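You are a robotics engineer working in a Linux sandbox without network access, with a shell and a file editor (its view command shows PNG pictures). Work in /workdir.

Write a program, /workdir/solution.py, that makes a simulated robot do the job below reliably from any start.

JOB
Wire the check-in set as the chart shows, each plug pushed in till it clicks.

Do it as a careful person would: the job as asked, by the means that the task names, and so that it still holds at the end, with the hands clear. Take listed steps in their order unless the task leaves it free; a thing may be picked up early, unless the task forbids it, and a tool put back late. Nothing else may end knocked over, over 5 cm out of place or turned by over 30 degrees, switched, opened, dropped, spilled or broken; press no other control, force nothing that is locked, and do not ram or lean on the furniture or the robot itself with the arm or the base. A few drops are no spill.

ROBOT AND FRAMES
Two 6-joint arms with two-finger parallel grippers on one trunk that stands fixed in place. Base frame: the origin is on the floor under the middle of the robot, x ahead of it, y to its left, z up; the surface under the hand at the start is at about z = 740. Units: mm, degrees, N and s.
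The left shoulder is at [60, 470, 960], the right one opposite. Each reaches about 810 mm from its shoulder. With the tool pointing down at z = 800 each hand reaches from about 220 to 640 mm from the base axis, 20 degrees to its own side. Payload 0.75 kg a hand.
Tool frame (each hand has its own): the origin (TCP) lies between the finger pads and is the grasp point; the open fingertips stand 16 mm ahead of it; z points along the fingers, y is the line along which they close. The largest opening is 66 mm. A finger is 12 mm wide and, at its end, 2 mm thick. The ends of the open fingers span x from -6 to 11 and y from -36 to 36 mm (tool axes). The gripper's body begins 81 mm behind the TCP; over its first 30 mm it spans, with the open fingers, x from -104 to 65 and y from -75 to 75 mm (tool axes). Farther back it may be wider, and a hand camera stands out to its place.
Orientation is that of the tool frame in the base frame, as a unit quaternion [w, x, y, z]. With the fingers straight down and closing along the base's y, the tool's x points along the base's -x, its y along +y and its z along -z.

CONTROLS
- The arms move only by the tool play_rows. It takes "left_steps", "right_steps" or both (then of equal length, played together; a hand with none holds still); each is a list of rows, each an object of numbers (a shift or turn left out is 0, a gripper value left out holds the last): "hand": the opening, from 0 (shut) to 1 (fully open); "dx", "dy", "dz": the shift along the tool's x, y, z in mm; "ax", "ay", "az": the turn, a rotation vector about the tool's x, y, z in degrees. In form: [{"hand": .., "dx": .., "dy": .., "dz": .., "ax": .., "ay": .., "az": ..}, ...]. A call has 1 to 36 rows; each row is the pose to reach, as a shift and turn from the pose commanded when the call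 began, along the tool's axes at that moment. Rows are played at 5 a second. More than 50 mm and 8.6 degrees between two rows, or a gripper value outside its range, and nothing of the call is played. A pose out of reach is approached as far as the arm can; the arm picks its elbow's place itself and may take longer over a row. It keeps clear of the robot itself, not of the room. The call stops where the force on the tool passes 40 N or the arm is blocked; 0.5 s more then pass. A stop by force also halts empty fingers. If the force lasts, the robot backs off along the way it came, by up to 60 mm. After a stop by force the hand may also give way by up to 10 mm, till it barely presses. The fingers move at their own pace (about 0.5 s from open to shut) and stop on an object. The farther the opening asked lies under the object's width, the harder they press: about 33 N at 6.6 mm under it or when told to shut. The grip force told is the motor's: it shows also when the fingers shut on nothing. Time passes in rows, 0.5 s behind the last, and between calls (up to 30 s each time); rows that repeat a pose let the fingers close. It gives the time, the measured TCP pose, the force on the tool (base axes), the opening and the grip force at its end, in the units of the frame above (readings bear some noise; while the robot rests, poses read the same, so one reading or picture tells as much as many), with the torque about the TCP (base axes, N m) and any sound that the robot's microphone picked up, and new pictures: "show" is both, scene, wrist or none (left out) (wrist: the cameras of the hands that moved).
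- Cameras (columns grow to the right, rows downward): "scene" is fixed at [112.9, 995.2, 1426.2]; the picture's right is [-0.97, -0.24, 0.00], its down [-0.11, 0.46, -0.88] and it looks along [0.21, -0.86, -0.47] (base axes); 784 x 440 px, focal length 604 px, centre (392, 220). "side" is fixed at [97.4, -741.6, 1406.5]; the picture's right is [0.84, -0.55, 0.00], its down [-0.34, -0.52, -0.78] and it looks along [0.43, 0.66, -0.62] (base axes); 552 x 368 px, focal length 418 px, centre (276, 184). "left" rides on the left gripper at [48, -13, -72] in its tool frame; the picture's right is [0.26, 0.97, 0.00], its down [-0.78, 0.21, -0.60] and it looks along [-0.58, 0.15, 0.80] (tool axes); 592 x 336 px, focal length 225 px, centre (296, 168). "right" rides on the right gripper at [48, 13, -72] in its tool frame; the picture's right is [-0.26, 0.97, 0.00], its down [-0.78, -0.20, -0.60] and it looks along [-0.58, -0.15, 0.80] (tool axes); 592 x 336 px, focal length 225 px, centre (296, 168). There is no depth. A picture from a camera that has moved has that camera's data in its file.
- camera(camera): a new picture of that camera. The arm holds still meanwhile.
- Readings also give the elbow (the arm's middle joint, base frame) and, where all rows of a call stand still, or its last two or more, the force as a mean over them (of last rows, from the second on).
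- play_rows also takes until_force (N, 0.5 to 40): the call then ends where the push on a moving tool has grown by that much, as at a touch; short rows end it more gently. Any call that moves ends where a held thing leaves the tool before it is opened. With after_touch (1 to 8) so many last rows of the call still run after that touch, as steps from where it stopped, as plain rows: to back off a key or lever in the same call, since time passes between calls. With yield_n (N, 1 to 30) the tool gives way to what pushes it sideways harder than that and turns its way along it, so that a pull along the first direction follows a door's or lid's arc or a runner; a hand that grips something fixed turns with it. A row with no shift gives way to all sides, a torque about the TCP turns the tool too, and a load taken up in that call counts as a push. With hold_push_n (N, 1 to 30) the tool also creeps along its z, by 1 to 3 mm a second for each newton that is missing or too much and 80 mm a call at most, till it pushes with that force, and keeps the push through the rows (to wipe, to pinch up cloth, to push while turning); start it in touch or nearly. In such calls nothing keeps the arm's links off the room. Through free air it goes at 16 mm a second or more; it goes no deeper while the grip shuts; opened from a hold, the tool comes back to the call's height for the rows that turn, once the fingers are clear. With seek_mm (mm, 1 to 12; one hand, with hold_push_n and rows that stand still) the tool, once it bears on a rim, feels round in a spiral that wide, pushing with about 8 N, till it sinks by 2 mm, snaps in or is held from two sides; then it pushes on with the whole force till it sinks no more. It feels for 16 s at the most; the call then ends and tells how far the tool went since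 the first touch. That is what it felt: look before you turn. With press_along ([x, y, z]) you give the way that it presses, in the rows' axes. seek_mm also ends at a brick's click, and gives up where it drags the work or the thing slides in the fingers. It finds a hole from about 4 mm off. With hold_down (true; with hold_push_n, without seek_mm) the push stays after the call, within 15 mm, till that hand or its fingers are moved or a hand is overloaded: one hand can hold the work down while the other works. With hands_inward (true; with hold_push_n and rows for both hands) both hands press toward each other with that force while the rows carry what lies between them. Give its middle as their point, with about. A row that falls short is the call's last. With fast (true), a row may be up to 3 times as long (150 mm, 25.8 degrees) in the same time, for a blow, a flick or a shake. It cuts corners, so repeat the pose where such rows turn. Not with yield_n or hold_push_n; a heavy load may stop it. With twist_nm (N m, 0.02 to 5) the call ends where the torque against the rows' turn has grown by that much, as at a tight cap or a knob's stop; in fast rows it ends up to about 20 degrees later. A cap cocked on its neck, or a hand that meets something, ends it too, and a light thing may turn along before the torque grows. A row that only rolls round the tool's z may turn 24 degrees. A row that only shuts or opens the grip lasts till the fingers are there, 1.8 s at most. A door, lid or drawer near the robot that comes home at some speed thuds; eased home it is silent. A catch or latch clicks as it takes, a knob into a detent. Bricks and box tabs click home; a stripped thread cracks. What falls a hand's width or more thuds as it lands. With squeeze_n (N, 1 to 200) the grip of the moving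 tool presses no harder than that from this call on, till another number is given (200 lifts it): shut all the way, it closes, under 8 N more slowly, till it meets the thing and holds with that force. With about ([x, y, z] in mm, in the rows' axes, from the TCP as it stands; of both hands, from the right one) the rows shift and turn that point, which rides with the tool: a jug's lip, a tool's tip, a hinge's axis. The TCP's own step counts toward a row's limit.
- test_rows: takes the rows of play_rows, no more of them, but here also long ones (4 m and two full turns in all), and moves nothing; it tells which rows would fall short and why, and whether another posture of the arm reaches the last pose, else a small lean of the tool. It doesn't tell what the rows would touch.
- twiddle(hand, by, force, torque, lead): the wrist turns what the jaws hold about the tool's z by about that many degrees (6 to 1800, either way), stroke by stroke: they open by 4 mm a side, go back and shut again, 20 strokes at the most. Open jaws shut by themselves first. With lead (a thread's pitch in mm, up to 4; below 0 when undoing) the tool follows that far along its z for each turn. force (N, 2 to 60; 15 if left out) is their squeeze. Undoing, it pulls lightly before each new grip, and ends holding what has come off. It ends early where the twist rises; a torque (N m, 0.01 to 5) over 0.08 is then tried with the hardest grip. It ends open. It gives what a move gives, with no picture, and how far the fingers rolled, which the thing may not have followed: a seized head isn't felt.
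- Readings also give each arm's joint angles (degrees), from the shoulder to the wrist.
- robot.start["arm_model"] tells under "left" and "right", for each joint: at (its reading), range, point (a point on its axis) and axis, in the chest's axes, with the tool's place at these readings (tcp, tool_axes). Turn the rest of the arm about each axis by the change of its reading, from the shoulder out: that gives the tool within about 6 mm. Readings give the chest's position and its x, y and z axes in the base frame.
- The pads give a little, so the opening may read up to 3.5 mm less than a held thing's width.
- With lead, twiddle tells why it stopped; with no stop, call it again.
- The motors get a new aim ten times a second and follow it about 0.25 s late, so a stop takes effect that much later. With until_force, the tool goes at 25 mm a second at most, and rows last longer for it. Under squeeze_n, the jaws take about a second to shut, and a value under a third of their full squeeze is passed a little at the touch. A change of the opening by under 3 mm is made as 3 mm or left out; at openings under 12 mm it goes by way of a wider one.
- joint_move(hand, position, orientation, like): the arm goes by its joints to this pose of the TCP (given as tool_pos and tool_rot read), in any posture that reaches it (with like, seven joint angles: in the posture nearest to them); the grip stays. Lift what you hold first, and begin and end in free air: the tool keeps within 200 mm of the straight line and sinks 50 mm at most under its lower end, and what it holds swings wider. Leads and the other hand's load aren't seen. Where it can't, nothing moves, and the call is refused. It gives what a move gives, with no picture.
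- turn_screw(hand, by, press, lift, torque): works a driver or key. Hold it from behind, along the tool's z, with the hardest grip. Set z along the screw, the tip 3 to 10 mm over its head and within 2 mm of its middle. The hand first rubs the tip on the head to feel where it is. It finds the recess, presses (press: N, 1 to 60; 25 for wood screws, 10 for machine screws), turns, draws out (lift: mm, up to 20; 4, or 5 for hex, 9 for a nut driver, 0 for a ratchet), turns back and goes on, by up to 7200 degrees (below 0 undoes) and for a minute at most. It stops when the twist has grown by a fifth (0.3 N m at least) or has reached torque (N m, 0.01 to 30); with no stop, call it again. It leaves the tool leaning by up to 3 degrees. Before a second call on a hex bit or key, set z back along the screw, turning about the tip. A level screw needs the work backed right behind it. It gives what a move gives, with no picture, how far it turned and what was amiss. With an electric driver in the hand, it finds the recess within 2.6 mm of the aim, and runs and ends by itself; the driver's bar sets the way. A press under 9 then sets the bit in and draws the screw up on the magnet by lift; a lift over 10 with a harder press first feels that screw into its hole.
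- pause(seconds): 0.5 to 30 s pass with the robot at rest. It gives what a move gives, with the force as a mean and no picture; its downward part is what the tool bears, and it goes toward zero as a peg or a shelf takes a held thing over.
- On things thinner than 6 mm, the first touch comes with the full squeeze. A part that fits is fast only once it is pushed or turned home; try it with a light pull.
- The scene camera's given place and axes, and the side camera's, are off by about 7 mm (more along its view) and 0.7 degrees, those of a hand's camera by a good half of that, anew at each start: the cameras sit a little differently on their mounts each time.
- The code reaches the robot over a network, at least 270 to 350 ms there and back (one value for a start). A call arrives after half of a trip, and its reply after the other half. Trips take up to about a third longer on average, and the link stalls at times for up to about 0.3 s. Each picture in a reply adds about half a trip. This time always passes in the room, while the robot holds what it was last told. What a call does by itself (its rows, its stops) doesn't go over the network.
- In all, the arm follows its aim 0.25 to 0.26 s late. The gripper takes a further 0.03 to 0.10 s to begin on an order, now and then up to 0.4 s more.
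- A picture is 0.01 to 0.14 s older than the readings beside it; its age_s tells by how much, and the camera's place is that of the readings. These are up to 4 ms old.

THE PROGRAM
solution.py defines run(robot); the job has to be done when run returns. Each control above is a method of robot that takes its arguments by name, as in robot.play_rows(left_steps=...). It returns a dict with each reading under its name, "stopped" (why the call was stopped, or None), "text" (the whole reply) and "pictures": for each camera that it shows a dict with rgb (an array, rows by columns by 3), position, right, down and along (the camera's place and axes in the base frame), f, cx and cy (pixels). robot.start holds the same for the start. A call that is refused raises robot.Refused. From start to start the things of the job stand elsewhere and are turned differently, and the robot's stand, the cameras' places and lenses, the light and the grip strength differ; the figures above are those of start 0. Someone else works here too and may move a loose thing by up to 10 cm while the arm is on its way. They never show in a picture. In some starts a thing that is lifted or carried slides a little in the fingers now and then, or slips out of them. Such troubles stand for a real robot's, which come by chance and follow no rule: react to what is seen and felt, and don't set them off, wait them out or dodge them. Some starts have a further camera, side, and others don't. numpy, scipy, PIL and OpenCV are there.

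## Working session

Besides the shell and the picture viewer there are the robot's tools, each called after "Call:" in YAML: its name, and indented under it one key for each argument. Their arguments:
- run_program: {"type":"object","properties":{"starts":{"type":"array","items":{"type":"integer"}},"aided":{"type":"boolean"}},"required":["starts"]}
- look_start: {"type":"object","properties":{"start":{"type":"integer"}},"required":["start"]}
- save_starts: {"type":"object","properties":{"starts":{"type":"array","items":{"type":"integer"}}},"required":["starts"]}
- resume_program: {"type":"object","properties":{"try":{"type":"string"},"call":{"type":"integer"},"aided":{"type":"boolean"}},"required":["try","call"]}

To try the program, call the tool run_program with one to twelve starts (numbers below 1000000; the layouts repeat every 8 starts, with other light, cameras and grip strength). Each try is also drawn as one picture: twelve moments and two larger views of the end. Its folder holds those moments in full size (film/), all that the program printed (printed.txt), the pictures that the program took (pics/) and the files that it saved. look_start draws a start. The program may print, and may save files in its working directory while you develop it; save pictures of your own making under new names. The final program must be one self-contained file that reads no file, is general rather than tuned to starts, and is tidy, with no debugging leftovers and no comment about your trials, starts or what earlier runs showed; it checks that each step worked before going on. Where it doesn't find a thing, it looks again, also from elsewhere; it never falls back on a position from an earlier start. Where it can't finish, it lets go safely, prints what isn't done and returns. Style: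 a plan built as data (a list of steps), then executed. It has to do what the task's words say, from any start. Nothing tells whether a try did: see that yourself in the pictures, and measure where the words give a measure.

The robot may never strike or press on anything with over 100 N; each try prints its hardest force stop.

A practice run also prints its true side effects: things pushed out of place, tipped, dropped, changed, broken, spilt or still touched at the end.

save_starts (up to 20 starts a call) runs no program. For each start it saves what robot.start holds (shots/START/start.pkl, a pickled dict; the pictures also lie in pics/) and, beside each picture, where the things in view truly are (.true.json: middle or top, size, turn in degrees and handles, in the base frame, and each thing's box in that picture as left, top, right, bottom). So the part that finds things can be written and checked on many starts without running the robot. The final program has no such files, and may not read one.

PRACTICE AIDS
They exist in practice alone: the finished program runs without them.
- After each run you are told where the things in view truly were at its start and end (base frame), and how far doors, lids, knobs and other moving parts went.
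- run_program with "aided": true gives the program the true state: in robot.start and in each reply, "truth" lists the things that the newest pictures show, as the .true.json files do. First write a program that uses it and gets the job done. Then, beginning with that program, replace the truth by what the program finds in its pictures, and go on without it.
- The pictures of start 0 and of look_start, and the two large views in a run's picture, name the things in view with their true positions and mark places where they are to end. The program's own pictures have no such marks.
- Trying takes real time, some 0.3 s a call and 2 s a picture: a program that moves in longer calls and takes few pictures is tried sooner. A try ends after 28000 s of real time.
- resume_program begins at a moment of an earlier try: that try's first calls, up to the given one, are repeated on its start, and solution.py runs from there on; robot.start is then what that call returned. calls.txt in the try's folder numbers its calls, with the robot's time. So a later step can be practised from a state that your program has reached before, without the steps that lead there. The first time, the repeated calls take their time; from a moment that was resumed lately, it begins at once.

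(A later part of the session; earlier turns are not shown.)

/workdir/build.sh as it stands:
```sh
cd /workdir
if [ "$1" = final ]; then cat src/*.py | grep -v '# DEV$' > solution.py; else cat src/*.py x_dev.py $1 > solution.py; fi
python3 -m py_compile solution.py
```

```bash
cd /workdir && cat src/e_arm.py src/f_hand.py
```

```text
# ---------------------------------------------------------------------------
# The arms
# ---------------------------------------------------------------------------

class Chain:
    """An arm as six turns: swing, shoulder, elbow, forearm roll, wrist bend and hand roll (radians)."""

    AXES = (2, 1, 1, 0, 1, 0)
    TOOL = pose(pitch=90)

    def __init__(self, model, chest):
        shoulder, elbow, wrist = np.array(model["point"])[[1, 3, 5]]
        self.shoulder = shoulder + chest
        self.links = np.linalg.norm([elbow - shoulder, wrist - elbow, model["tcp"] - wrist], axis=1)
        tool = pose(model["tcp"] + chest)
        tool[:3, :3] = np.transpose(model["tool_axes"])
        joints = [0, 1, 3, 4, 5, 6]
        zero = (self.inverse(tool) - np.array(model["at"])[joints] * DEG) * [0, 1, 1, 0, 0, 0]
        self.low, self.high = np.array(model["range"])[joints].T * DEG + zero + [[3 * DEG], [-3 * DEG]]
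        self.low[[2, 4]] = 12 * DEG, 10 * DEG  # short of a straight elbow or wrist

    def frames(self, q):
        """The frame after each turn, and last the tool's."""
        T = np.eye(4)
        T[:3, 3] = self.shoulder
        frames = []
        for axis, angle, length in zip(self.AXES, q, (0, *self.links[:2], 0, 0, self.links[2])):
            frames.append(T @ from_twist(np.eye(6)[3 + axis] * angle))
            T = frames[-1].copy()
            T[:3, 3] += length * T[:3, 0]
        return frames + [T @ self.TOOL]

    def forward(self, q):
        return self.frames(q)[-1]

    def jacobian(self, q, point=(0, 0, 0)):
        """The shift of a point of the tool, and the tool's turn, for each joint's turn (base axes)."""
        *frames, tool = self.frames(q)
        axes = np.array([T[:3, axis] for T, axis in zip(frames, self.AXES)])
        return np.c_[np.cross(axes, apply(tool, point) - np.array(frames)[:, :3, 3]), axes].T

    def inverse(self, T):
        """The joints for a tool pose; for a pose out of reach the elbow comes out straight."""
        upper, lower, hand = self.links
        x, y, z = T[:3, 3] - hand * T[:3, 2] - self.shoulder
        elbow = np.arccos(np.clip((x * x + y * y + z * z - upper ** 2 - lower ** 2) / (2 * upper * lower), -1, 1))
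        shoulder = -np.arctan2(z, np.hypot(x, y)) - np.arctan2(lower * np.sin(elbow), upper + lower * np.cos(elbow))
        swing = np.arctan2(y, x)
        R = (inv(pose(yaw=swing / DEG, pitch=(shoulder + elbow) / DEG)) @ T @ inv(self.TOOL))[:3, :3]
        return np.array([swing, shoulder, elbow, np.arctan2(R[1, 0], -R[2, 0]),
                         np.arccos(np.clip(R[0, 0], -1, 1)), np.arctan2(R[0, 1], R[0, 2])])

    def strain(self, q):
        """Zero well inside the joints' ranges, growing toward their ends and infinite beyond."""
        room = np.minimum(q - self.low, self.high - q) / (np.array([20, 8, 30, 30, 20, 30]) * DEG)
        return np.sum(np.maximum(1 - room, 0) ** 2) if room.min() > 0 else np.inf

    def leverage(self, q):
        """How strongly the arm's weight acts on each joint."""
        return self.jacobian(q, (0, 0, -100))[2] / 500


class Calibration:
    """A Kalman filter for where the set stands and how far the arms truly are from their readings.

    An arm's unknowns are, for each joint, its offset, gain, sag and a drift that changes with posture;
    then the shift of the shoulder, the error of each link and the twist of the hand.
    """

    DEVIATIONS = np.r_[np.ravel([[1.2, 1.2, 1.2, 2.5, 2.5, 2.5], [0.4] * 6, [0.01, 0.7, 0.7, 2, 2, 0.01],
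                                 [0.1, 0.1, 0.1, 0.25, 0.25, 0.25]]) * DEG,
                       [2] * 3, [1.5] * 3, [1] * 3, [0.4 * DEG] * 3]
    DRIFT = np.arange(18, 24)

    def __init__(self):
        count = len(self.DEVIATIONS)
        self.set_pose = pose([530, 0, 740 - TABLE])
        self.slots = {"left": 6 + np.arange(count), "right": 6 + count + np.arange(count)}
        self.state = np.zeros(6 + 2 * count)
        self.covariance = np.diag(np.r_[80, 150, 12, 0.1 * DEG, 0.1 * DEG, 20 * DEG, np.tile(self.DEVIATIONS, 2)] ** 2)

    def terms(self, arm, q):
        return np.array([np.ones(6), q - arm.home, arm.chain.leverage(q), np.ones(6)])

    def tool(self, arm, q):
        """The tool's true pose in the set frame when the joints read q."""
        errors = self.state[self.slots[arm.side]]
        *frames, T = arm.chain.frames(q + (errors[:24].reshape(4, 6) * self.terms(arm, q)).sum(axis=0))
        T[:3, 3] += errors[24:27] + errors[27:30] @ np.array(frames)[[1, 2, 5], :3, 0]
        return inv(self.set_pose) @ T @ from_twist(errors[30:])

    def joints(self, arm, target):
        """The readings at which the tool truly has a pose given in the set frame."""
        q = arm.chain.inverse(self.set_pose @ target)
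        for _ in range(4):
            q = arm.chain.inverse(self.set_pose @ target @ inv(self.set_pose @ self.tool(arm, q))
                                  @ arm.chain.forward(q))
        return q

    def sensitivity(self, arm):
        """How the set's pose, as the arm's camera sees it, changes with the unknowns."""
        tool = self.tool(arm, arm.q)
        to_set = np.kron(np.eye(2), self.set_pose[:3, :3].T)
        joints = to_set @ arm.chain.jacobian(arm.q, inv(tool)[:3, 3])
        shifts = to_set[:, :3] @ np.c_[np.eye(3), np.array(arm.chain.frames(arm.q))[[1, 2, 5], :3, 0].T]
        hand = np.kron(np.eye(2), tool[:3, :3])
        hand[:3, 3:] = np.cross(tool[:3, 3], tool[:3, :3].T).T
        H = np.eye(6, len(self.state))
        H[:, self.slots[arm.side]] = -np.hstack([*(joints * term for term in self.terms(arm, arm.q)), shifts, hand])
        return H

    def doubt(self, arm):
        H = self.sensitivity(arm)
        return H @ self.covariance @ H.T + spread(0.1, 0.05)

    def learn(self, arm, surprise, uncertainty):
        """Take in a fit that began from the predicted pose and doubt, and moved it by the twist surprise."""
        doubt = self.doubt(arm)
        gain = self.covariance @ self.sensitivity(arm).T @ np.linalg.inv(doubt)
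        change = gain @ surprise
        self.state += change
        self.set_pose = self.set_pose @ from_twist(change[:6])
        self.covariance += gain @ (uncertainty - doubt) @ gain.T

    def forget(self, arm, travel):
        """Let the drift fade after the joints have turned by travel."""
        slots = self.slots[arm.side][self.DRIFT]
        keep = np.ones(len(self.state))
        keep[slots] = np.exp(-np.linalg.norm(travel) / (40 * DEG))
        self.state *= keep
        self.covariance *= np.outer(keep, keep)
        self.covariance[slots, slots] += (1 - keep[slots] ** 2) * self.DEVIATIONS[self.DRIFT] ** 2


def glide(start, end, step, turn=5):
    """Poses on the straight way from start to end, at most step mm and turn degrees apart."""
    twist = to_twist(inv(start) @ end)
    count = int(max(np.linalg.norm(twist[:3]) / step, np.linalg.norm(twist[3:]) / (turn * DEG))) + 1
    return [start @ from_twist(twist * (i + 1) / count) for i in range(count)]


def swing(start, end):
    """Joint angles evenly from start to end, each a row apart."""
    return list(np.linspace(start, end, int(np.abs(end - start) @ [2, 2, 1.5, 1, 1, 1] / (7.5 * DEG)) + 2)[1:])


class Arm:
    """Moves one arm so that its readings reach given joint angles, in spite of sag and friction."""

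    FRICTION = np.array([0.28, 0, 0.33, 0.09, 0.09, 0.26]) * DEG
    LOAD_FRICTION = np.array([0, 0.76, 0.2, 0, 0, 0]) * DEG
    SAG = np.array([0, 1.33, 0.88, 2.8, 1.4, 0]) * DEG
    STIFFNESS = np.array([80, 300, 300, 55, 75, 25]) * 1e3  # N mm per radian
    MOST_LEAD = 64  # mm by which one joint's command may lead the tool before the arm counts as blocked
    ROW_KEYS = ("dx", "dy", "dz", "ax", "ay", "az")

    def __init__(self, robot, side, pair):
        self.robot, self.side, self.pair = robot, side, pair
        self.sign = 1 if side == "left" else -1
        self.chain = Chain(robot.start["arm_model"][side], np.array(robot.start["chest position"]))
        self.home = self.chain.inverse(pose([330, self.sign * 420, 1010], pitch=180))
        self.clicks = 0
        self.read(robot.start, True)
        pair.append(self)

    def read(self, reply, at_rest):
        self.reply = reply
        self.q = self.chain.inverse(tool_pose(reply, self.side))
        self.opening = reply[self.side + "_opening"]
        if at_rest:
            self.heading = np.zeros(6)
            self.command = self.q + self.lag(self.q)

    def lag(self, q):
        load = self.chain.leverage(q)
        return (self.FRICTION + self.LOAD_FRICTION * abs(load)) * self.heading + self.SAG * load

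    def play(self, commands, opening=None, show="none"):
        """Play commanded joint angles as rows; tells whether all of them were played."""
        poses = [self.chain.forward(self.command)]
        for q in commands:
            poses += glide(poses[-1], self.chain.forward(q), 40, 7.5)
        self.command = commands[-1]
        for first in range(1, len(poses), 36):
            twists = [to_twist(inv(poses[first - 1]) @ T) / np.repeat([1, DEG], 3) for T in poses[first:first + 36]]
            rows = [dict(zip(self.ROW_KEYS, twist.tolist())) for twist in twists]
            if opening is not None:
                rows[0]["hand"] = opening / FULL_OPENING
            reply = self.robot.play_rows(**{self.side + "_steps": rows}, show=show)
            self.clicks += any(sound in str(reply.get("heard")) for sound in ("snap", "click"))
            for arm in self.pair:
                arm.read(reply, reply["stopped"])
            if reply["stopped"]:
                log('STOP', reply["stopped"][:90])  # DEV
                return False
        return True

    def grip(self, opening, show="none"):
        self.play([self.command] * 3, opening, show)

    def lead(self, path):
        """The commands that take the readings along a path of joint angles."""
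        commands = []
        for before, q in zip([self.q, *path], path):
            self.heading = np.clip(self.heading + (q - before) / (0.1 * DEG), -1, 1)
            commands.append(q + self.lag(q))
        return commands + commands[-1:]

    def follow(self, path, touching=False, **options):
        """Move along a path. A move through free air shows what the arm was last told, which no reading gives."""
        played = self.play(self.lead(path), **options)
        if played and not touching:
            surprise = self.q + self.lag(self.q) - self.command
            played = abs(surprise).max() < 6 * DEG
            self.command = self.command + surprise * (0.4 if played else 1)
        return played

    def press(self, before, q, forces):
        """Head for q as if coming from before, leading by what the soft joints need for each force at the pads."""
        jacobian = self.chain.jacobian(q, PAD)[:3]
        most = self.MOST_LEAD / np.linalg.norm(jacobian, axis=0)
        self.heading = np.clip((q - before) / (0.1 * DEG), -1, 1)
        commands = q + self.lag(q) + np.clip(forces @ jacobian / self.STIFFNESS, -most, most)
        self.play([(self.command + commands[0]) / 2, *commands])

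    def relax(self):
        self.press(self.q, self.q, np.zeros((3, 3)))


# ---------------------------------------------------------------------------
# What is known of the table, and what a hand can do there (all in the set frame)
# ---------------------------------------------------------------------------

class Trouble(Exception):
    """A step did not work out; it may be tried again."""


class Impasse(Trouble):
    """A step can't work out as things lie now."""


class Bench:
    """The set, the plugs seen lying loose, the plugs that have clicked in, and where cables lie."""

    def __init__(self):
        self.arms = []
        self.calibration = Calibration()
        self.fronts = draw_fronts()
        self.loose = []
        self.seated = {}
        self.cables = {colour: np.zeros(TOP.shape[:2], bool) for colour in COLOURS}
        self.recent = []  # views with their colour masks, since anything was last touched

    def seated_solids(self):
        return [apply(plugged(socket), solid) for socket in self.seated for solid in (*PLUG, STUB)]

    def note(self, view):
        """Bring the loose plugs and the cables up to date; gives the plugs that the view shows."""
        fixed = [*CASES, BOARD, block([100, 360], [-240, 240], [TABLE, 20]), *self.seated_solids()]
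        view = View(view.picture, view.free & ~view.picture.cover(view.T, fixed, 1), view.T)
        shown = view.at(view.free, TOP) > 0.99
        around = block([-30, 0, 30], [-16, 16], [0])
        masks, fresh = colour_masks(view), []
        self.recent = self.recent[-2:] + [(view, masks)]
        for colour, mask in masks.items():
            self.cables[colour][shown] = view.at(mask, TOP)[shown] > 0.5
            known = [plug for plug in self.loose if plug.colour == colour]
            count = 2 - list(self.seated.values()).count(colour)
            found = find_plugs(view, masks, colour, [plug.pose[:3, 3] for plug in known])[:count] if count else []
            for plug in found:
                settle_range(plug, view, known)
            kept = [old for old in known if all(distance(old.pose, new.pose) > 14 for new in found)
                    and (view.at(view.free, apply(old.pose, around)).min() < 0.99
                         or view.at(mask, apply(old.pose, around / 3)).mean() > 0.6)]
            self.loose = [plug for plug in self.loose if plug.colour != colour] + (found + kept)[:count]
            fresh += found
        mark(plugs=fresh)  # DEV
        return fresh

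    def obstacles(self, plug):
        """The points around a plug at which all recent views allow for a cable or another plug."""
        points = block(np.arange(-95, 76, 2.5), np.arange(-65, 66, 2.5), np.linspace(-4.5, 40.5, 16))
        points = apply(level(plug.pose), points).reshape(-1, 16, 3)
        own = [*PLUG, np.r_[ring(-23, 4), ring(-70, 14)]]
        taken = np.zeros(points.shape[:2], bool)
        for colour in COLOURS:
            seen, denied = np.zeros(taken.shape), np.zeros_like(taken)
            for view, masks in self.recent:
                free = view.free & ~(view.picture.cover(view.T @ plug.pose, own, 4) & masks[plug.colour])
                coloured = widen(masks[colour] & free, 2)
                seen += view.at(coloured, points) > 0.5
                denied |= view.at(free & ~coloured, points) > 0.5
            taken |= (seen >= min(2, len(self.recent))) & ~denied
        return points[taken]


def raised(T, mm):
    return pose([0, 0, mm]) @ T


def within(points, middle, half_sizes):
    return np.all(abs(points - middle) < half_sizes, axis=1)


@dataclass
class Grip:
    """Which hand takes a plug, how far the fingers lean forward, and where along the lead and how turned they close."""

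    hand: object
    tilt: float
    ahead: float = 0
    turn: float = 0

    def site(self, place):
        return level(place) @ pose([self.ahead, 0, 0], self.turn)
< truncated lines 316-406 >
    def measure_mount(self):
        """Find the camera's place on the hand from the fingers' outline."""
        fits = []
        for x, y, z in ((330, 420, 1010), (330, 250, 900), (300, 330, 860)):
            q = self.arm.chain.inverse(pose([x, self.arm.sign * y, z], pitch=180))
            self.arm.follow(swing(self.arm.q, q))
            shots = []
            for opening in (20, FULL_OPENING):
                self.arm.grip(opening, show="wrist")
                shots.append((self.picture(), self.arm.opening))
            fits.append(fit_fingers(shots, inv(self.picture().in_base) @ tool_pose(self.arm.reply, self.arm.side)))
            self.mount, share = max(fits, key=lambda fit: fit[1])
            log('mount', inv(self.mount)[:3, 3], share)  # DEV
            if share > 0.85:
                break

    def find_set(self):
        """Look for the row of boxes from one place after another, and tie this arm's readings to it."""
        fronts = self.bench.fronts
        for x, y, z in ((360, 40, 940), (360, 150, 930), (330, -40, 960), (420, 90, 950), (320, 90, 1000)):
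            q = self.arm.chain.inverse(pose([x, self.arm.sign * y, z], pitch=152))
            self.arm.follow(swing(self.arm.q, q), show="wrist")
            picture = self.picture()
            free = ~picture.cover(self.mount, fingers(self.arm.opening), 4)
            planes = [inv(picture.in_base) @ pose(yaw=yaw) @ pose([ahead, 0, 740 - TABLE])
                      for yaw in range(-28, 29, 4) for ahead in range(440, 660, 15)]
            score, T = search(picture, free, fronts, planes, 30, (250, 30))
            T, _, tiles = align(picture, free, fronts, T, spread(20, 5), (12, 8, 3))
            log('set', score, tiles)  # DEV
            if tiles >= 30:
                for _ in range(3):
                    surprise = to_twist(self.tool @ inv(self.mount) @ T)
                    self.calibration.learn(self.arm, surprise, self.calibration.doubt(self.arm))
                self.view()
                return
        raise Trouble("the check-in set is not in sight")

    def view(self):
        """The last picture, placed in the set frame by the boxes' fronts where it shows them."""
        arm, calibration, picture = self.arm, self.calibration, self.picture()
        solids = fingers(arm.opening) + ([apply(self.held.pose, part) for part in PLUG] if self.held else [])
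        free = ~picture.cover(self.mount, solids, 3)
        calibration.forget(arm, arm.q - self.located_at)
        self.located_at = arm.q
        expected = self.mount @ inv(self.tool)
        bare = free & ~picture.cover(expected, self.bench.seated_solids(), 4)
        T, uncertainty, tiles = align(picture, bare, self.bench.fronts, expected, calibration.doubt(arm), (8, 3, 2))
        if tiles >= 8:
            calibration.learn(arm, to_twist(inv(expected) @ T), uncertainty)
        mark(h=arm.side, tool=self.tool, mount=self.mount, tiles=tiles, inno=to_twist(inv(self.mount) @ expected @ inv(T) @ self.mount), S=calibration.set_pose, seated=dict(self.bench.seated))  # DEV
        return View(picture, free, self.mount @ inv(self.tool))

    def viewpoint(self, point, height):
        """The cost and the pose of the best way to look down on a point."""
        return cheapest([(abs(turn) / 100 + abs(tilt) / 40,
                          pose(point, turn, 180 - tilt) @ pose([0.45 * height - 15, 0, -height]))
                         for turn in (0, 30, -30, 60, -60) for tilt in (0, 15, 30, -15)], self.strain)

    def look_from(self, T):
        self.travel(T, opening=FULL_OPENING, show="wrist")
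        return self.view()

    def sight(self, plug, mm):
        """The plug as the last picture shows it, if it is near where it was."""
        for seen in sorted(self.bench.note(self.view()), key=lambda seen: distance(seen.pose, plug.pose)):
            if (seen.colour == plug.colour and distance(seen.pose, plug.pose) < mm
                    and abs(angles(inv(plug.pose) @ seen.pose)[0]) < 25):
                log(' sight', seen, seen.score)  # DEV
                return seen
        if plug not in self.bench.loose:
            raise Trouble("the plug is not where it was")
        log(' sight hidden')  # DEV
        return plug

    def check_grip(self, mm=1.5):
        """Find in the last picture how the plug sits between the fingers."""
        if not self.GRIPPED[0] < self.arm.opening < self.GRIPPED[1]:
            raise Trouble("the fingers don't hold the plug alone")
        picture = self.picture()
        free = ~picture.cover(self.mount, fingers(self.arm.opening), 2)
        x, _, z = self.held.pose[:3, 3]
        last = self.mount @ pose([x, 0, z], pitch=180 + angles(pose(pitch=180) @ self.held.pose)[1])
        fits = []
        for dip, ahead, up in itertools.product((0, -15, 15, -30), (0, 6, -6), (0, -4)):
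            doubt = spread([3, 0.3, 3], [0.7, 8, 0.7]) if fits else spread([mm, 0.3, mm], [0.7, 3 * mm, 0.7])
            fits.append(fit_plug(picture, free, self.held.colour, last @ pose([ahead, 0, up], pitch=dip),
                                 doubt, (8, 5, 3, 2)))
            if fits[0][2] > 0.8:
                break
        T, _, share = max(fits, key=lambda fit: fit[2] + 0.1 * (fit is fits[0]))
        H = inv(self.mount) @ T; mark(held=H); log(' held', H[:3, 3], angles(pose(pitch=180) @ H), share, len(fits), self.arm.opening)  # DEV
        if share < 0.55:
            raise Trouble("the plug sits badly in the fingers")
        self.held.pose = inv(self.mount) @ T

    # Handling plugs

    @staticmethod
    def way_in(plug, grip, obstacles, goal):
        """A shift from a grip's site to where hand and plug can pass up and down without catching a cable."""
        site = grip.site(plug.pose)
        above = obstacles[obstacles[:, 2] > 6, :2]
        toward = apply(inv(site), goal)
        options = []
        for shift in block(range(-40, 41, 5), range(-35, 36, 5), [0]):
            room = np.linalg.norm(np.maximum(abs(above - shift[:2] - [2, 0]) - [23, 9], 0), axis=1).min(initial=9)
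            trodden = within(obstacles, [shift[0] - 2, 0, 9], [9, 14, 6]).sum()
            way = np.linalg.norm(shift) - 0.3 * shift @ toward / np.linalg.norm(toward) + 0.2 * shift[0]
            if not shift.any() or (apply(plug.pose, TIP) + site[:3, :3] @ shift)[0] < -8:
                options.append((1.5 * max(0, 1 - room / 6) + min(trodden / 20, 1) + way / 50, shift))
        _, shift = cheapest(options, lambda shift: shift.any() and grip.strain(
            plug.pose, shift + block([0], [0], [5, 30, 60])) / 10)
        log(' way', _, shift, len(above))  # DEV
        return shift

    @staticmethod
    def finger_room(obstacles):
        """The place along a plug, the gap beside it and the height at which the fingers meet least."""
        options = []
        for ahead, gap, height in itertools.product((-2, -5, -8, 1), (7, 5, 3), (0.7, 4.5)):
            met = within(obstacles, [ahead, 0, height / 2], [8, 11 + gap, 6 - height / 2]).sum()
            options.append((0.03 * met + 0.03 * abs(ahead + 2) + 1 / gap + 0.1 * height, ahead, gap, height))
        log(' room', min(options))  # DEV
        return min(options)[1:]

    def scout(self, plug, grip):
        """Look at a plug from close by, and from the side too if something lies near. Gives it and the obstacles."""
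        above = grip.tool(plug.pose, [-15, 0, 70])
        self.travel(above if self.strain(above) < np.inf else grip.tool(plug.pose, [0, 0, 70]),
                    opening=FULL_OPENING, show="wrist")
        plug = self.sight(plug, 30)
        cost, grip.tilt = cheapest([(abs(change), grip.tilt + change) for change in range(-3, 22, 3)],
                                   lambda tilt: replace(grip, tilt=tilt).strain(plug.pose))
        if cost == np.inf:
            raise Trouble("the plug can't be taken as it lies")
        if within(apply(inv(grip.site(plug.pose)), self.bench.obstacles(plug)), 0, [36, 24, 50]).any():
            _, aside = cheapest([(0, grip.tool(plug.pose, [0, left, 75])) for left in (-55, 55)], self.strain)
            if aside is not None:
                self.travel(aside, show="wrist")
                plug = self.sight(plug, 15)
        obstacles = self.bench.obstacles(plug)
        mark(obst=obstacles)  # DEV
        return plug, apply(inv(grip.site(plug.pose)), obstacles)

    def pick(self, plug, grip, goal):
        """Take a plug off the table.

        Where cables are near, shut fingers come in from the side to push away what hangs above the plug,
        and then open fingers run along it to push off what lies across it.
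        """
        plug, obstacles = self.scout(plug, grip)
        shift = self.way_in(plug, grip, obstacles, goal)
        ahead, gap, height = self.finger_room(obstacles)

        def over(up, along=0, left=0):
            return grip.tool(plug.pose, [ahead + along, left, up])

        (along, left, _), opening = shift, (8 if grip.ahead else 15) + 2 * gap
        if shift.any() or within(obstacles, [-8, 0, 26], [24, 22, 20]).any():
            self.slide((over(65, along, left), 12), (over(21, along, left), 8), opening=2)
            self.slide((over(21, along), 5))
            self.arm.grip(opening)
        else:
            self.slide((over(60), 20), opening=opening)
        self.slide((over(17, along), 10), show="wrist")
        plug = self.sight(plug, 14)
        if abs(apply(inv(over(17)) @ self.tool, PAD)[1]) > gap / 3:
            self.slide((over(17, along), 3))
        self.bench.recent = []
        if along:
            self.slide((over(11, along), 3), (over(11), 5), touching=True, show="wrist")
            plug = self.sight(plug, 14)
        if not self.slide((over(height), 3), touching=True):
            raise Trouble("the fingers can't get down to the plug")
        self.held = Plug(plug.colour, inv(self.tool) @ plug.pose)
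        log(' land', self.held.pose[:3, 3], (inv(over(height)) @ plug.pose)[:3, 3])  # DEV
        self.bench.loose.remove(plug)
        self.bench.recent = []
        self.arm.grip(0, show="wrist")
        log(' opening', self.arm.opening)  # DEV
        if not grip.ahead and not grip.turn:
            self.check_grip(2)
        self.slide((over(height + 5, along, left), 6), (over(self.CARRY_HEIGHT - LYING, along, left), 10))

    def let_go(self, place=None):
        """Open the fingers a little and lift them clear; the plug comes to lie at or under the place."""
        self.arm.grip(min(self.arm.opening + 13, FULL_OPENING))
        if place is not None:
            self.bench.loose.insert(0, Plug(self.held.colour, raised(level(place), LYING - place[2, 3])))
        self.held = None
        clear = self.tool @ pose([0, 0, -16 if abs(self.tool[2, 1]) > 0.5 else 0])
        self.slide((clear, 6), (raised(clear, max(50 - clear[2, 3], 0)), 10))

    def put_down(self, place):
        target = place @ inv(self.held.pose)
        self.travel(raised(target, self.CARRY_HEIGHT - target[2, 3]))
        self.slide((raised(target, 10), 10), (raised(target, 0.5), 3), touching=True)
        self.let_go(place)

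    def tip_in(self, socket):
        """The depth of the held plug's tip in a socket and how far it is off to the left and up."""
        return apply(inv(socket_pose(socket)) @ self.tool @ self.held.pose, TIP)

    def aim(self, socket, depth, offset=(0, 0)):
        return pose([0, *offset]) @ plugged(socket, depth) @ inv(self.held.pose)

    def line_up(self, socket, offset, stops):
        """Bring the tip straight up to a socket, with a look at each stop; tells whether it can go in from there."""
        for depth, step in stops:
            self.slide((self.aim(socket, depth, offset), step), show="wrist")
            self.view()
            self.check_grip(1)
            if not self.is_clear(self.aim(socket, SEAT_DEPTH)):
                log('NOTE pivot')  # DEV
                return False
        self.slide((self.aim(socket, -4, offset), 2))
        log('  lined', self.tip_in(socket))  # DEV
        return np.abs(self.tip_in(socket)[1:] - offset).max() < 5

    def shove(self, socket, force):
        """Push or pull along a socket's axis, with a slight wiggle that keeps the plug from wedging."""
        depths = self.tip_in(socket)[0] + np.sign(force) * np.array([-4, 2])
        before, q = (self.calibration.joints(self.arm, self.aim(socket, depth, (0, -0.3))) for depth in depths)
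        self.arm.press(before, q, (self.WIGGLE + [force, 0, 0]) @ self.calibration.set_pose[:3, :3].T)
        log('  push', force, self.tip_in(socket), self.arm.reply[self.arm.side + "_wrist_force"], self.arm.reply.get("heard"))  # DEV

    def press_home(self, socket):
        """Push harder and harder as long as the nose enters; tells whether the plug is home."""
        clicks = self.arm.clicks
        for entered, force in self.PUSHES:
            depth, left, up = self.tip_in(socket)
            if self.arm.clicks > clicks or depth < entered or abs(left) > 2.4 or abs(up + 0.5) > 3:
                break
            self.shove(socket, force)
        self.arm.relax()
        if self.arm.clicks > clicks:
            return True
        if self.tip_in(socket)[0] > 6:
            self.arm.grip(0, show="wrist")
            self.check_grip()
        return self.tip_in(socket)[0] > SEAT_DEPTH - 0.5  # it had clicked before

    def take_in_socket(self, plug, grip):
        """Grip a plug where it sits in a socket."""
        self.travel(grip.tool(plug.pose, [-15, 0, 40]), opening=26, show="wrist")
        self.view()
        self.slide((grip.tool(plug.pose, [-5, 0, 17]), 8), show="wrist")
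        self.view()
        self.slide((grip.tool(plug.pose, [-3, 0, 0]), 3), touching=True)
        self.held = Plug(plug.colour, inv(self.tool) @ plug.pose)
        self.arm.grip(0, show="wrist")
        self.check_grip(2)

    def insert(self, socket, entered=False):
        """Put the held plug into a socket and let go, or else draw it back; tells whether it went home."""
        above, stops = (0, self.CARRY_HEIGHT - 6), [(-20, 8), (-10, 3)]
        if not entered:
            self.travel(self.aim(socket, -26, above))
        for offset in self.AIMS[:2] if self.arm.opening < self.ON_ITS_SIDE else self.AIMS:
            if not entered:
                if not self.line_up(socket, offset, stops):
                    break
                self.slide((self.aim(socket, 7, offset), 1.5), touching=True)
            if self.press_home(socket):
                self.bench.seated[socket] = self.held.colour
                self.let_go()
                return True
            for force in (-3, -9, -15, -21):
                if self.tip_in(socket)[0] > 5:
                    self.shove(socket, force)
            self.slide((self.aim(socket, -17), 4), touching=True)
            entered, stops = False, [(-9, 3)]
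        self.slide((self.aim(socket, -26), 5), (self.aim(socket, -26, above), 10), touching=True)
        return False
```

```bash
cd /workdir && head -c 29000 src/g_plan.py
```

```text
# ---------------------------------------------------------------------------
# The job
# ---------------------------------------------------------------------------

def best_order(plugs, partner, seated):
    """The order of sockets in which no lead crosses itself and the plugs still to be taken lie least under others.

    plugs gives the pose of the plug meant for each socket; partner gives the socket at a lead's other end.
    """
    def end(socket, done):
        if socket in done:
            return plugged(socket)
        pull = plugged(partner(socket))[:3, 3] - plugs[socket][:3, 3]
        drag = max(0, 1 - LEAD_SPAN / np.linalg.norm(pull)) if partner(socket) in done else 0
        return pose(drag * pull) @ plugs[socket]

    @functools.cache
    def cable(socket, both):
        return cable_path(plugged(socket), end(partner(socket), {socket, partner(socket)} if both else {socket}))

    def cost(socket, done):
        place = end(socket, done)
        total = distance(place, plugs[socket]) / 80
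        if partner(socket) not in done:
            side = np.sign(plugged(socket)[1, 3] - plugged(partner(socket))[1, 3])
            total += max(0, 70 - side * (plugged(socket)[1, 3] - plugs[partner(socket)][1, 3])) / 10
        for other in done:
            gaps = np.linalg.norm(cable(other, partner(other) in done)[:36] - place[:2, 3], axis=1)
            total += max(0, 1 - gaps.min() / 45) + 6 * max(0, 1 - gaps[2] / 55)
        return total

    @functools.cache
    def finish(done):
        ways = [(cost(socket, done) + finish(done | {socket})[0], [socket, *finish(done | {socket})[1]])
                for socket in plugs if socket not in done]
        return min(ways, default=(0, []))

    log('order', *finish(seated))  # DEV
    return finish(seated)[1]


@dataclass
class Record:
    """What has gone wrong so far with the plug for one socket."""

    setback: Exception = None
    fumbled: list = field(default_factory=list)  # where along the lead grips have failed since the last good one
    misfits: list = field(default_factory=list)  # each time it would not go in: whether it felt as if on its side
    way: int = 1  # the way it was last rolled


class Job:
    """Carries out a plan: a list of steps, each a method with its arguments. A step may give further steps."""

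    def __init__(self, robot):
        self.setbacks = (Trouble, robot.Refused)
        self.bench = Bench()
        self.hands = [Hand(robot, side, self.bench) for side in ("left", "right")]
        self.wanted = {}  # socket: colour
        self.records = {socket: Record() for socket in SOCKETS}

    def use(self, hand):
        for other in self.hands:
            if other is not hand:
                other.park()
        return hand

    # Finding plugs

    def view_of(self, point, height):
        """A view down on a point by the hand that gets there best, or None."""
        options = [(*hand.viewpoint(point, height), hand) for hand in self.hands]
        _, best = cheapest([(cost + distance(T, hand.tool) / 1000, (hand, T)) for cost, T, hand in options if cost < np.inf])
        return best and self.use(best[0]).look_from(best[1])

    def look_at(self, point, height):
        view = self.view_of(point, height)
        return self.bench.note(view) if view else []

    def loose(self, colour):
        return [plug for plug in self.bench.loose if plug.colour == colour]

    def partner(self, socket):
        return next(other for other, colour in self.wanted.items() if colour == self.wanted[socket] and other != socket)

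    def side_of(self, socket):
        """1 if a socket is the left one of its lead's two, else -1."""
        return np.sign(socket_pose(socket)[1, 3] - socket_pose(self.partner(socket))[1, 3])

    def plug_for(self, socket):
        """Of a lead's loose plugs, the one that gets to a socket without crossing the other."""
        return max(self.loose(self.wanted[socket]), default=None,
                   key=lambda plug: self.side_of(socket) * apply(plug.pose, [-40, 0, 0])[1])

    def find_plug(self, socket):
        """The loose plug that is meant for a socket, as just seen from above."""
        colour = self.wanted[socket]
        count = 1 if self.partner(socket) in self.bench.seated else 2
        places = list(block([-70, -190], range(-420, 421, 120), [LYING]))
        for _ in range(len(places)):
            plug = self.plug_for(socket)
            if len(self.loose(colour)) == count or plug and len(places) < 12:
                for aside in (0, 45, -45):
                    seen = self.look_at(plug.pose[:3, 3] + [0, aside, 0], 110)
                    if self.plug_for(socket) in seen:
                        return self.plug_for(socket)
                    if self.plug_for(socket) is not plug:
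                        break
                else:
                    self.bench.loose.remove(plug)
            else:
                cable = np.r_[TOP[self.bench.cables[colour]], [socket_pose(socket)[:3, 3]]]
                places.sort(key=lambda place: np.exp(-np.linalg.norm(cable - place, axis=1) / 80).sum())
                self.look_at(places.pop(), 190)
        raise Impasse(f"no loose {colour} plug is in sight")

    # Choosing hand, grip and resting place

    def direct_grips(self, socket):
        """The grips in which a plug can go into a socket, each with its cost; the best costs nothing."""
        grips = [Grip(hand, tilt) for hand in self.hands for tilt in (18, 22, 27, 32, 37)]
        costs = [grip.strain(plugged(socket), ([-39, 0, 0], [-2, 0, 0])) + abs(grip.tilt - 28) / 25 for grip in grips]
        if min(costs) == np.inf:
            raise Impasse("the socket is out of reach")
        return [(cost - min(costs), grip) for cost, grip in zip(costs, grips)]

    def shifting_grips(self, plug):
        """The grips in which a plug can be laid elsewhere: by its body, or else by its cable where that lies free."""
        obstacles, grips = apply(inv(level(plug.pose)), self.bench.obstacles(plug)), []
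        for ahead in (0, -32, -44, -56):
            cost = ahead and 0.6 - ahead / 100 + min(within(obstacles, [ahead, 0, 0], [14, 18, 30]).sum() / 100, 1)
            grips += [(3.5 + cost + abs(tilt - 20) / 60 + 0.4 * (turn != 0) + abs(np.sin(turn * DEG)),
                       Grip(hand, tilt, ahead, turn))
                      for hand in self.hands for tilt in range(-25, 36, 10) for turn in (0, 25, -25, 180, 155, -155)]
        return grips

    @staticmethod
    def doubtful_strain(grip, plug):
        """The strain of a grip if the plug turns out to lie a little nearer to the boxes."""
        return grip.strain(pose([3, 0, 0]) @ plug.pose)

    def resting_place(self, grip, socket, plug):
        """A free place where a plug can be laid from this grip, best one from which it can go straight into its socket."""
        colour, partner = self.wanted[socket], self.partner(socket)
        ends = [plugged(partner)] if partner in self.bench.seated else [
            other.pose for other in self.loose(colour) if other is not plug]
        taken = np.any([cable for name, cable in self.bench.cables.items() if name != colour], axis=0)
        for other in self.bench.loose:
            taken |= (np.linalg.norm(TOP - other.pose[:3, 3], axis=2) < 30) & (other is not plug)
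        room = 2 * cv2.distanceTransform((~taken).astype(np.uint8), cv2.DIST_L2, 5)
        side, options = self.side_of(socket), []
        for point in block(range(-190, -50, 15), range(-400, 401, 20), [LYING]):
            for yaw in side * np.array([-10, 10, 30, 50]):
                place = pose(point, yaw)
                along = apply(place, block([-20, 0, 20], [0], [0]))
                cost = max(0, 1 - sample(room, (along - TOP[0, 0])[:, 1::-1] / 2).min() / 28) ** 2 * 3
                cost += (distance(place, plug.pose) + distance(place, plugged(socket, -80))) / 600
                cost += 2 * (distance(place, plug.pose) < 20)
                for end in ends:
                    apart = side * (point[1] - end[1, 3])
                    cost += abs(side * yaw - min(apart / 4, 50)) / 50 + max(0, 70 - apart) / 20
                    cost += max(0, distance(place, end) - LEAD_SPAN) / 10
                options.append((cost, place))
        grips = self.direct_grips(socket)

        def handling(place):
            """Once it is let go, the cable may pull the plug back and turn it."""
            if grip.strain(place) == np.inf:
                return np.inf
            lies = (place, place @ pose([-15, 0, 0], 25 * side), pose(place[:3, 3], angles(plug.pose)[0] + 20 * side))
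            return grip.strain(place) + np.mean([min(cheapest(grips, lambda onward: onward.strain(lie))[0], 6)
                                                 for lie in lies])

        _, place = cheapest(options, handling)
        if place is None:
            raise Trouble("there is no place to lay the plug")
        log(' rest', _, place[:3, 3], angles(place)[0])  # DEV
        return place

    def finish_plug(self, socket):
        """Press home a plug that was left sitting in its socket, if there is one."""
        view = self.view_of(plugged(socket)[:3, 3], 90)
        depth = view and depth_in(view, socket, self.wanted[socket])
        if depth:
            _, grip = cheapest(self.direct_grips(socket))
            self.use(grip.hand).take_in_socket(Plug(self.wanted[socket], plugged(socket, depth)), grip)
            if not grip.hand.insert(socket, entered=True):
                raise Trouble("the plug won't go home")

    def move_plug(self, socket, record):
        """Put a plug into its socket, or else lay it where that can be done."""
        plug, direct = self.find_plug(socket), self.direct_grips(socket)
        _, grip = cheapest(direct + self.shifting_grips(plug),
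                           lambda grip: self.doubtful_strain(grip, plug) + 2.8 * record.fumbled.count(grip.ahead))
        if grip is None:
            raise Impasse("the plug lies out of reach")
        place = None if any(grip is other for _, other in direct) else self.resting_place(grip, socket, plug)
        log(socket, plug, 'direct' if place is None else 'shift', _, grip.ahead, grip.turn, grip.hand.arm.side, grip.tilt)  # DEV
        hand = self.use(grip.hand)
        record.fumbled.append(grip.ahead)
        hand.pick(plug, grip, (plugged(socket) if place is None else place)[:3, 3])
        record.fumbled.clear()
        if place is not None:
            hand.put_down(place)
        elif not hand.insert(socket):
            thin, lined_up = hand.arm.opening < hand.ON_ITS_SIDE, hand.is_clear(hand.aim(socket, SEAT_DEPTH))
            grip = Grip(hand, angles(pose(pitch=180) @ hand.held.pose)[1])
            hand.put_down(self.resting_place(grip, socket, Plug(plug.colour, plugged(socket, -80))))
            record.misfits += [thin] if lined_up else []
            if lined_up and (thin or len(record.misfits) > 1):
                record.way *= 1 if record.misfits[-2:] == [False, True] else -1
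                self.roll_plug(socket, record.way)

    def roll_plug(self, socket, way):
        """Roll a plug onto its next face: take the cable right behind it, twist that and let go over the table."""
        def strain(option):
            grip, place = option
            return self.doubtful_strain(grip, plug) + grip.hand.strain(place @ inv(lying) @ grip.tool(lying, [0, 0, -4]))

        plug = self.find_plug(socket)
        lying = level(plug.pose)
        _, best = cheapest([(z / 20 + np.hypot(x, y) / 60, (Grip(hand, tilt, -22), pose([x, y, z]) @ lying @ pose(roll=64 * way)))
                            for x, y, z in block([0, -30, -60], range(-60, 61, 30), [30, 40, 50])
                            for hand in self.hands for tilt in range(-20, 31, 10)], strain)
        if best is None:
            raise Trouble("the plug can't be rolled where it lies")
        grip, place = best
        log('NOTE roll', way, plug, grip.hand.arm.side, grip.tilt, place[:3, 3])  # DEV
        self.use(grip.hand).pick(plug, grip, place[:3, 3])
        grip.hand.travel(raised(place, 3) @ inv(lying) @ grip.tool(lying))
        grip.hand.let_go(place)

    def free_hands(self):
        """Lay down what a hand still holds, and lift both hands off the table."""
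        for hand in self.hands:
            with contextlib.suppress(*self.setbacks):
                if hand.held and hand.arm.opening > 2 and hand.tool[2, 3] > LYING + 20:
                    back = pose([min(0, -85 - hand.tool[0, 3]), 0, 0]) @ hand.tool
                    hand.slide((back, 8), (raised(back, LYING + 4 - apply(back, PAD)[2]), 8), touching=True)
            with contextlib.suppress(*self.setbacks):
                if hand.held or hand.tool[2, 3] < 20:
                    hand.let_go()

    # Steps

    def go_home(self, hand):
        hand.arm.follow(swing(hand.arm.q, hand.arm.home))

    def read_the_chart(self):
        for (x, y, z, tilt), hand in itertools.product(
                ((-140, 0, 145, 20), (-170, 20, 170, 20), (-170, -20, 170, 25), (-200, 0, 190, 25)), self.hands[::-1]):
            T = pose([x, y, z], -10 * hand.arm.sign, 180 - tilt)
            rows = hand.strain(T) < 1 and read_chart(self.use(hand).look_from(T))
            if rows:
                log(rows)  # DEV
                self.wanted = {socket: colour for device, colour, port in rows for socket in (device, port)}
                return
        raise Trouble("the chart can't be read")

    def survey(self):
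        for y in range(-350, 351, 140):
            with contextlib.suppress(*self.setbacks):
                self.look_at([-110, y, LYING], 200)
        log(*self.bench.loose)  # DEV

    def missing(self):
        return [socket for socket in self.wanted if socket not in self.bench.seated]

    def plan_round(self):
        """The steps that connect what is still missing and then check all of it."""
        ends = {socket: plugged(socket) for socket in self.wanted}
        for socket in self.missing():
            with contextlib.suppress(*self.setbacks):
                known = len(self.loose(self.wanted[socket])) + (self.partner(socket) in self.bench.seated) == 2
                ends[socket] = (self.plug_for(socket) if known else self.find_plug(socket)).pose
        order = best_order(ends, self.partner, frozenset(self.bench.seated))
        return order and [(self.connect, socket) for socket in order] + [(self.inspect,)]

    def connect(self, socket):
        record = self.records[socket]
        for _ in range(8):
            try:
                if record.setback:
                    self.finish_plug(socket)
                record.setback = None
                if socket not in self.bench.seated:
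                    self.move_plug(socket, record)
            except self.setbacks as setback:
                log('TROUBLE', setback)  # DEV
                record.setback = setback
                self.free_hands()
            if socket in self.bench.seated or isinstance(record.setback, Impasse):
                return

    def inspect(self):
        """Look at every plug that has clicked; one that is not home in any of several views counts as missing."""
        view = None
        for socket in [socket for socket in SOCKETS if socket in self.bench.seated]:
            for aside in (None, -60, 0, 40):
                with contextlib.suppress(*self.setbacks):
                    view = view if aside is None else self.view_of(apply(plugged(socket), [0, aside, 0]), 90)
                if view and depth_in(view, socket, self.wanted[socket]) > SEAT_DEPTH - 2:
                    break
            else:
                log('TROUBLE not seated', socket)  # DEV
                self.records[socket].setback = Trouble("it is not seen in its socket")
                del self.bench.seated[socket]

    def run(self):
        left, right = self.hands
        plan = [(self.go_home, right), (self.go_home, left),
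                (left.measure_mount,), (left.find_set,), (self.go_home, left),
                (right.measure_mount,), (right.find_set,),
                (self.read_the_chart,), (self.survey,),
                (self.plan_round,), (self.plan_round,), (self.plan_round,)]
        try:
            while plan:
                step, *arguments = plan.pop(0)
                plan[:0] = step(*arguments) or []
        except self.setbacks as setback:
            print(f"Not done: the wiring had to stop, as {setback}.")
        self.free_hands()
        for hand in self.hands:
            with contextlib.suppress(*self.setbacks):
                hand.park()
        for socket in self.missing():
            reason = self.records[socket].setback or "it has not clicked in"
            print(f"Not done: the {self.wanted[socket]} plug for {socket} ({reason}).")
        if self.wanted and not self.missing():
            print("All eight plugs have clicked in as the chart shows.")


def run(robot):
    Job(robot).run()
```

```bash
cd /workdir && tail -c +29001 src/g_plan.py
```

```text
(no output)
```

```bash
cd /workdir && sed -n 78,182p src/f_hand.py; cat x_dev.py; cat x_e3.py; cat ed.py; cat sm.sh lg.sh
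```

```text
    """Which hand takes a plug, how far the fingers lean forward, and where along the lead and how turned they close."""

    hand: object
    tilt: float
    ahead: float = 0
    turn: float = 0

    def site(self, place):
        return level(place) @ pose([self.ahead, 0, 0], self.turn)

    def tool(self, place, shift=(0, 0, 0)):
        """The tool's pose for a plug at a place, shifted in the frame of the site."""
        dip = angles(place @ pose(yaw=self.turn))[1]
        return self.site(place) @ pose(shift, pitch=180 - self.tilt + dip * (abs(dip) > 10)) @ pose(-PAD)

    def strain(self, place, shifts=((0, 0, 1), (0, 0, 70))):
        return max(self.hand.strain(self.tool(place, shift)) for shift in shifts)


class Hand:
    """An arm with its camera and what it holds."""

    HULL = np.r_[block(np.linspace(-104, 65, 7), np.linspace(-75, 75, 7), [-78]),  # gripper body
                 block([35, 75], [-35, 0, 35], [-62, -100]),  # camera
                 block([-10, 10], [-10, 10], [-200]),  # wrist
                 block([-31], [-38, 0, 38], [-60]), block([-27, 22], [-38, 0, 38], [-42]),  # knuckles
                 block([-11, 15], [-27, 27], [-13])]  # fingers
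    TRUNK_FRONT = 172
    CARRY_HEIGHT = 30
    GRIPPED = (12.0, 15.6)  # the opening with a plug, and nothing else, between the pads
    ON_ITS_SIDE = 13.4  # a plug is a little thinner from top to bottom
    AIMS = ((0, 0.4), (0, 0.4), (0, 1.5), (1.2, 0.6), (-1.2, 0.6), (0, -1))  # to the left and up, try by try
    PUSHES = ((0.8, 6), (4, 12), (5.2, 18), (5.5, 24), (6, 30), (6, 36))  # once the tip is this deep, this force
    WIGGLE = np.array([[0] * 10, [0, 0, 2.4, 2.4, 0, -2.4, -2.4, 0, 0, 0], [0, -4, -2, 2, 4, 2, -2, -4, 0, 0]]).T  # N

    def __init__(self, robot, side, bench):
        self.arm, self.bench, self.calibration = Arm(robot, side, bench.arms), bench, bench.calibration
        self.mount = None  # the tool's pose in the camera's frame
        self.held = None  # a plug with its pose in the tool frame
        self.located_at = self.arm.q

    # Moving

    @property
    def tool(self):
        return self.calibration.tool(self.arm, self.arm.q)

    def is_clear(self, T):
        """Whether the hand keeps off the table, the trunk, the chart, the boxes and the seated plugs."""
        points = apply(T, self.HULL)
        x, y, z = apply(inv(T), np.concatenate([np.zeros((0, 3)), *self.bench.seated_solids()])).T
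        up = 16 - z
        return (points[:, 2].min() > TABLE + 8
                and apply(self.calibration.set_pose, points)[:, 0].min() > self.TRUNK_FRONT
                and apply(inv(CHART), points)[:, 0].max() < -20
                and not any(np.all((points > case[0]) & (points < case[-1]), axis=1).any() for case in CASES)
                and not np.any((up > 0) & (x > -3 - 0.37 * up) & (x < 12 + 0.2 * up) & (abs(y) < 18 + 0.4 * up)))

    def strain(self, T):
        return self.arm.chain.strain(self.calibration.joints(self.arm, T)) if self.is_clear(T) else np.inf

    def line(self, start, end, step):
        return [self.calibration.joints(self.arm, T) for T in glide(start, end, step)]

    def is_smooth(self, path):
        return np.abs(np.diff([self.arm.q, *path], axis=0)).max() < 25 * DEG

    def slide(self, *legs, **options):
        """Move along straight legs, each a pose and the mm for a row; tells whether nothing stopped the move."""
        path, start = [], self.tool
        for target, step in legs:
            path, start = path + self.line(start, target, step), target
        if not self.is_smooth(path) or min(q[2] for q in path) < 3 * DEG:
            raise Trouble("the arm can't go that way")
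        return self.arm.follow(path, **options)

    def travel(self, target, **options):
        """Move to a pose by a way that is clear of the set and the trunk, as low as that allows."""
        start = self.tool
        for height, straight in itertools.product((TABLE, 70, 120, 190), (True, False)):
            up, over = (raised(T, max(height - T[2, 3], 0)) for T in (start, target))
            rise, fall = self.line(start, up, 20), self.line(over, target, 20)
            across = self.line(up, over, 18 if self.held else 30)
            path = rise + (across if straight else swing(rise[-1], across[-1])) + fall
            if self.is_smooth(path) and all(self.arm.chain.strain(q) < np.inf and self.is_clear(
                    self.calibration.tool(self.arm, q)) for q in path[len(rise) + 1:]):
                if not self.arm.follow(path, **options):
                    raise Trouble("the arm was stopped on its way")
                return
        raise Trouble("there is no clear way")

    def park(self):
        if np.abs(self.arm.q - self.arm.home).max() > 6 * DEG:
            self.travel(self.calibration.tool(self.arm, self.arm.home))

    # Seeing

    def picture(self):
        return Picture(self.arm.reply["pictures"][self.arm.side])

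    def measure_mount(self):
        """Find the camera's place on the hand from the fingers' outline."""
        fits = []
        for x, y, z in ((330, 420, 1010), (330, 250, 900), (300, 330, 860)):
            q = self.arm.chain.inverse(pose([x, self.arm.sign * y, z], pitch=180))


import pickle, time, traceback
np.set_printoptions(suppress=True,linewidth=200,precision=1)
class Rec:
    def __init__(s,r): s.r=r; s.start=r.start; s.Refused=r.Refused; s.log=[('start',{},r.start)]; s.lines=[]
    def __getattr__(s,n):
        def f(**k):
            o=getattr(s.r,n)(**k); s.log.append((n,k,o))
            if o.get('heard') not in (None,'snap'): log('HEARD',o['heard'])
            return o
        return f
def mark(**k): REC.log[-1][1].update(pickle.loads(pickle.dumps({a:[(p.colour,p.pose,getattr(p,'score',0)) for p in b] if a=='plugs' else b for a,b in k.items()})))
def log(*a):
    f=lambda x: '%.2f'%x if isinstance(x,(float,np.floating)) else '%s%s%s'%(x.colour,x.pose[:3,3],angles(x.pose).round().astype(int)) if isinstance(x,Plug) else str(x)
    l='%d %s'%(len(REC.log)-1,' '.join(map(f,a))); REC.lines.append(l)
    if a and isinstance(a[0],str) and a[0] in ('TROUBLE','STOP','HEARD','NOTE') and sum(1 for x in REC.lines if x.split()[1:2] in (['TROUBLE'],['STOP'],['HEARD']))<7: print(l[:110])
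_run=run
def run(robot):
    global REC
    REC=Rec(robot); t=time.process_time()
    try: _run(REC)
    except Exception: print(traceback.format_exc()[-700:]); REC.lines.append(traceback.format_exc())
    finally:
        for n,k,o in REC.log:
            for p in o.get('pictures',{}).values(): p['rgb']=cv2.imencode('.png',np.asarray(p['rgb']))[1]
        pickle.dump(REC.log,open('log.pkl','wb')); open('log.txt','w').write('\n'.join(REC.lines)+'\ncpu %.0f\n'%(time.process_time()-t))

def pr(self):
    if getattr(self,'once',0): return
    self.once=1
    def roll(s,w):
        try: self.roll_plug(s,w)
        except Trouble as t: log('TROUBLE',t); self.free_hands()
    return [(roll,'B',1),(self.connect,'B'),(roll,'FIBRE MODEM',-1),(self.connect,'FIBRE MODEM'),(roll,'CARD WRITER',-1),(self.connect,'CARD WRITER')]
Job.plan_round=pr
Job.missing=lambda self:[]
def edit(f,*pairs):
    f='/workdir/src/'+f; s=open(f).read()
    for p in pairs:
        if len(p)==2:
            assert s.count(p[0])==1,(s.count(p[0]),p[0]); s=s.replace(*p)
        else:
            assert s.count(p[0])==1,(s.count(p[0]),p[0]); i=s.index(p[0]); j=s.index(p[1],i+1) if p[1] else len(s); s=s[:i]+p[2]+s[j:]
    open(f,'w').write(s)
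# summary of runs matching glob
for r in /workdir/runs/$1; do echo "== $(basename $r)"; grep -h 'order\|direct\|shift\|TROUBLE\|NOTE\|left the tool\|Error' $r/log.txt | grep -v 'order 0 ' | sed "s/np.float64//g; s/FIBRE //g; s/DOOR LOCK //g; s/NOISE //g; s/CARD //g; s/\.[0-9]* / /g; s/\.[0-9]*\]/]/g; s/[',]//g; s/  */ /g; s/\[ /[/g; s/ -3[45] *\]/]/; s/direct 0 0 0/d/; s/stopped in row.*hand)://" | cut -c1-75; done
# usage: lg.sh run from to [pattern to drop]
awk -v a=${2:-0} -v b=${3:-9999} '$1>=a && $1<=b || $1!~/^[0-9]/' /workdir/runs/$1/log.txt | grep -v "${4:- held\| sight\| land\| room\| way 0.00}" | sed 's/(the readings.*)//; s/the force on the tool passed its limit//; s/  */ /g; s/np.float64//g' | cut -c1-170
```

```bash
cd /workdir && sh build.sh && cp -r src src_v3 && wc -l solution.py && df -h /workdir | tail -1
```

```text
1779 solution.py
/dev/vda        252G  3.9G   78G   5% /
```

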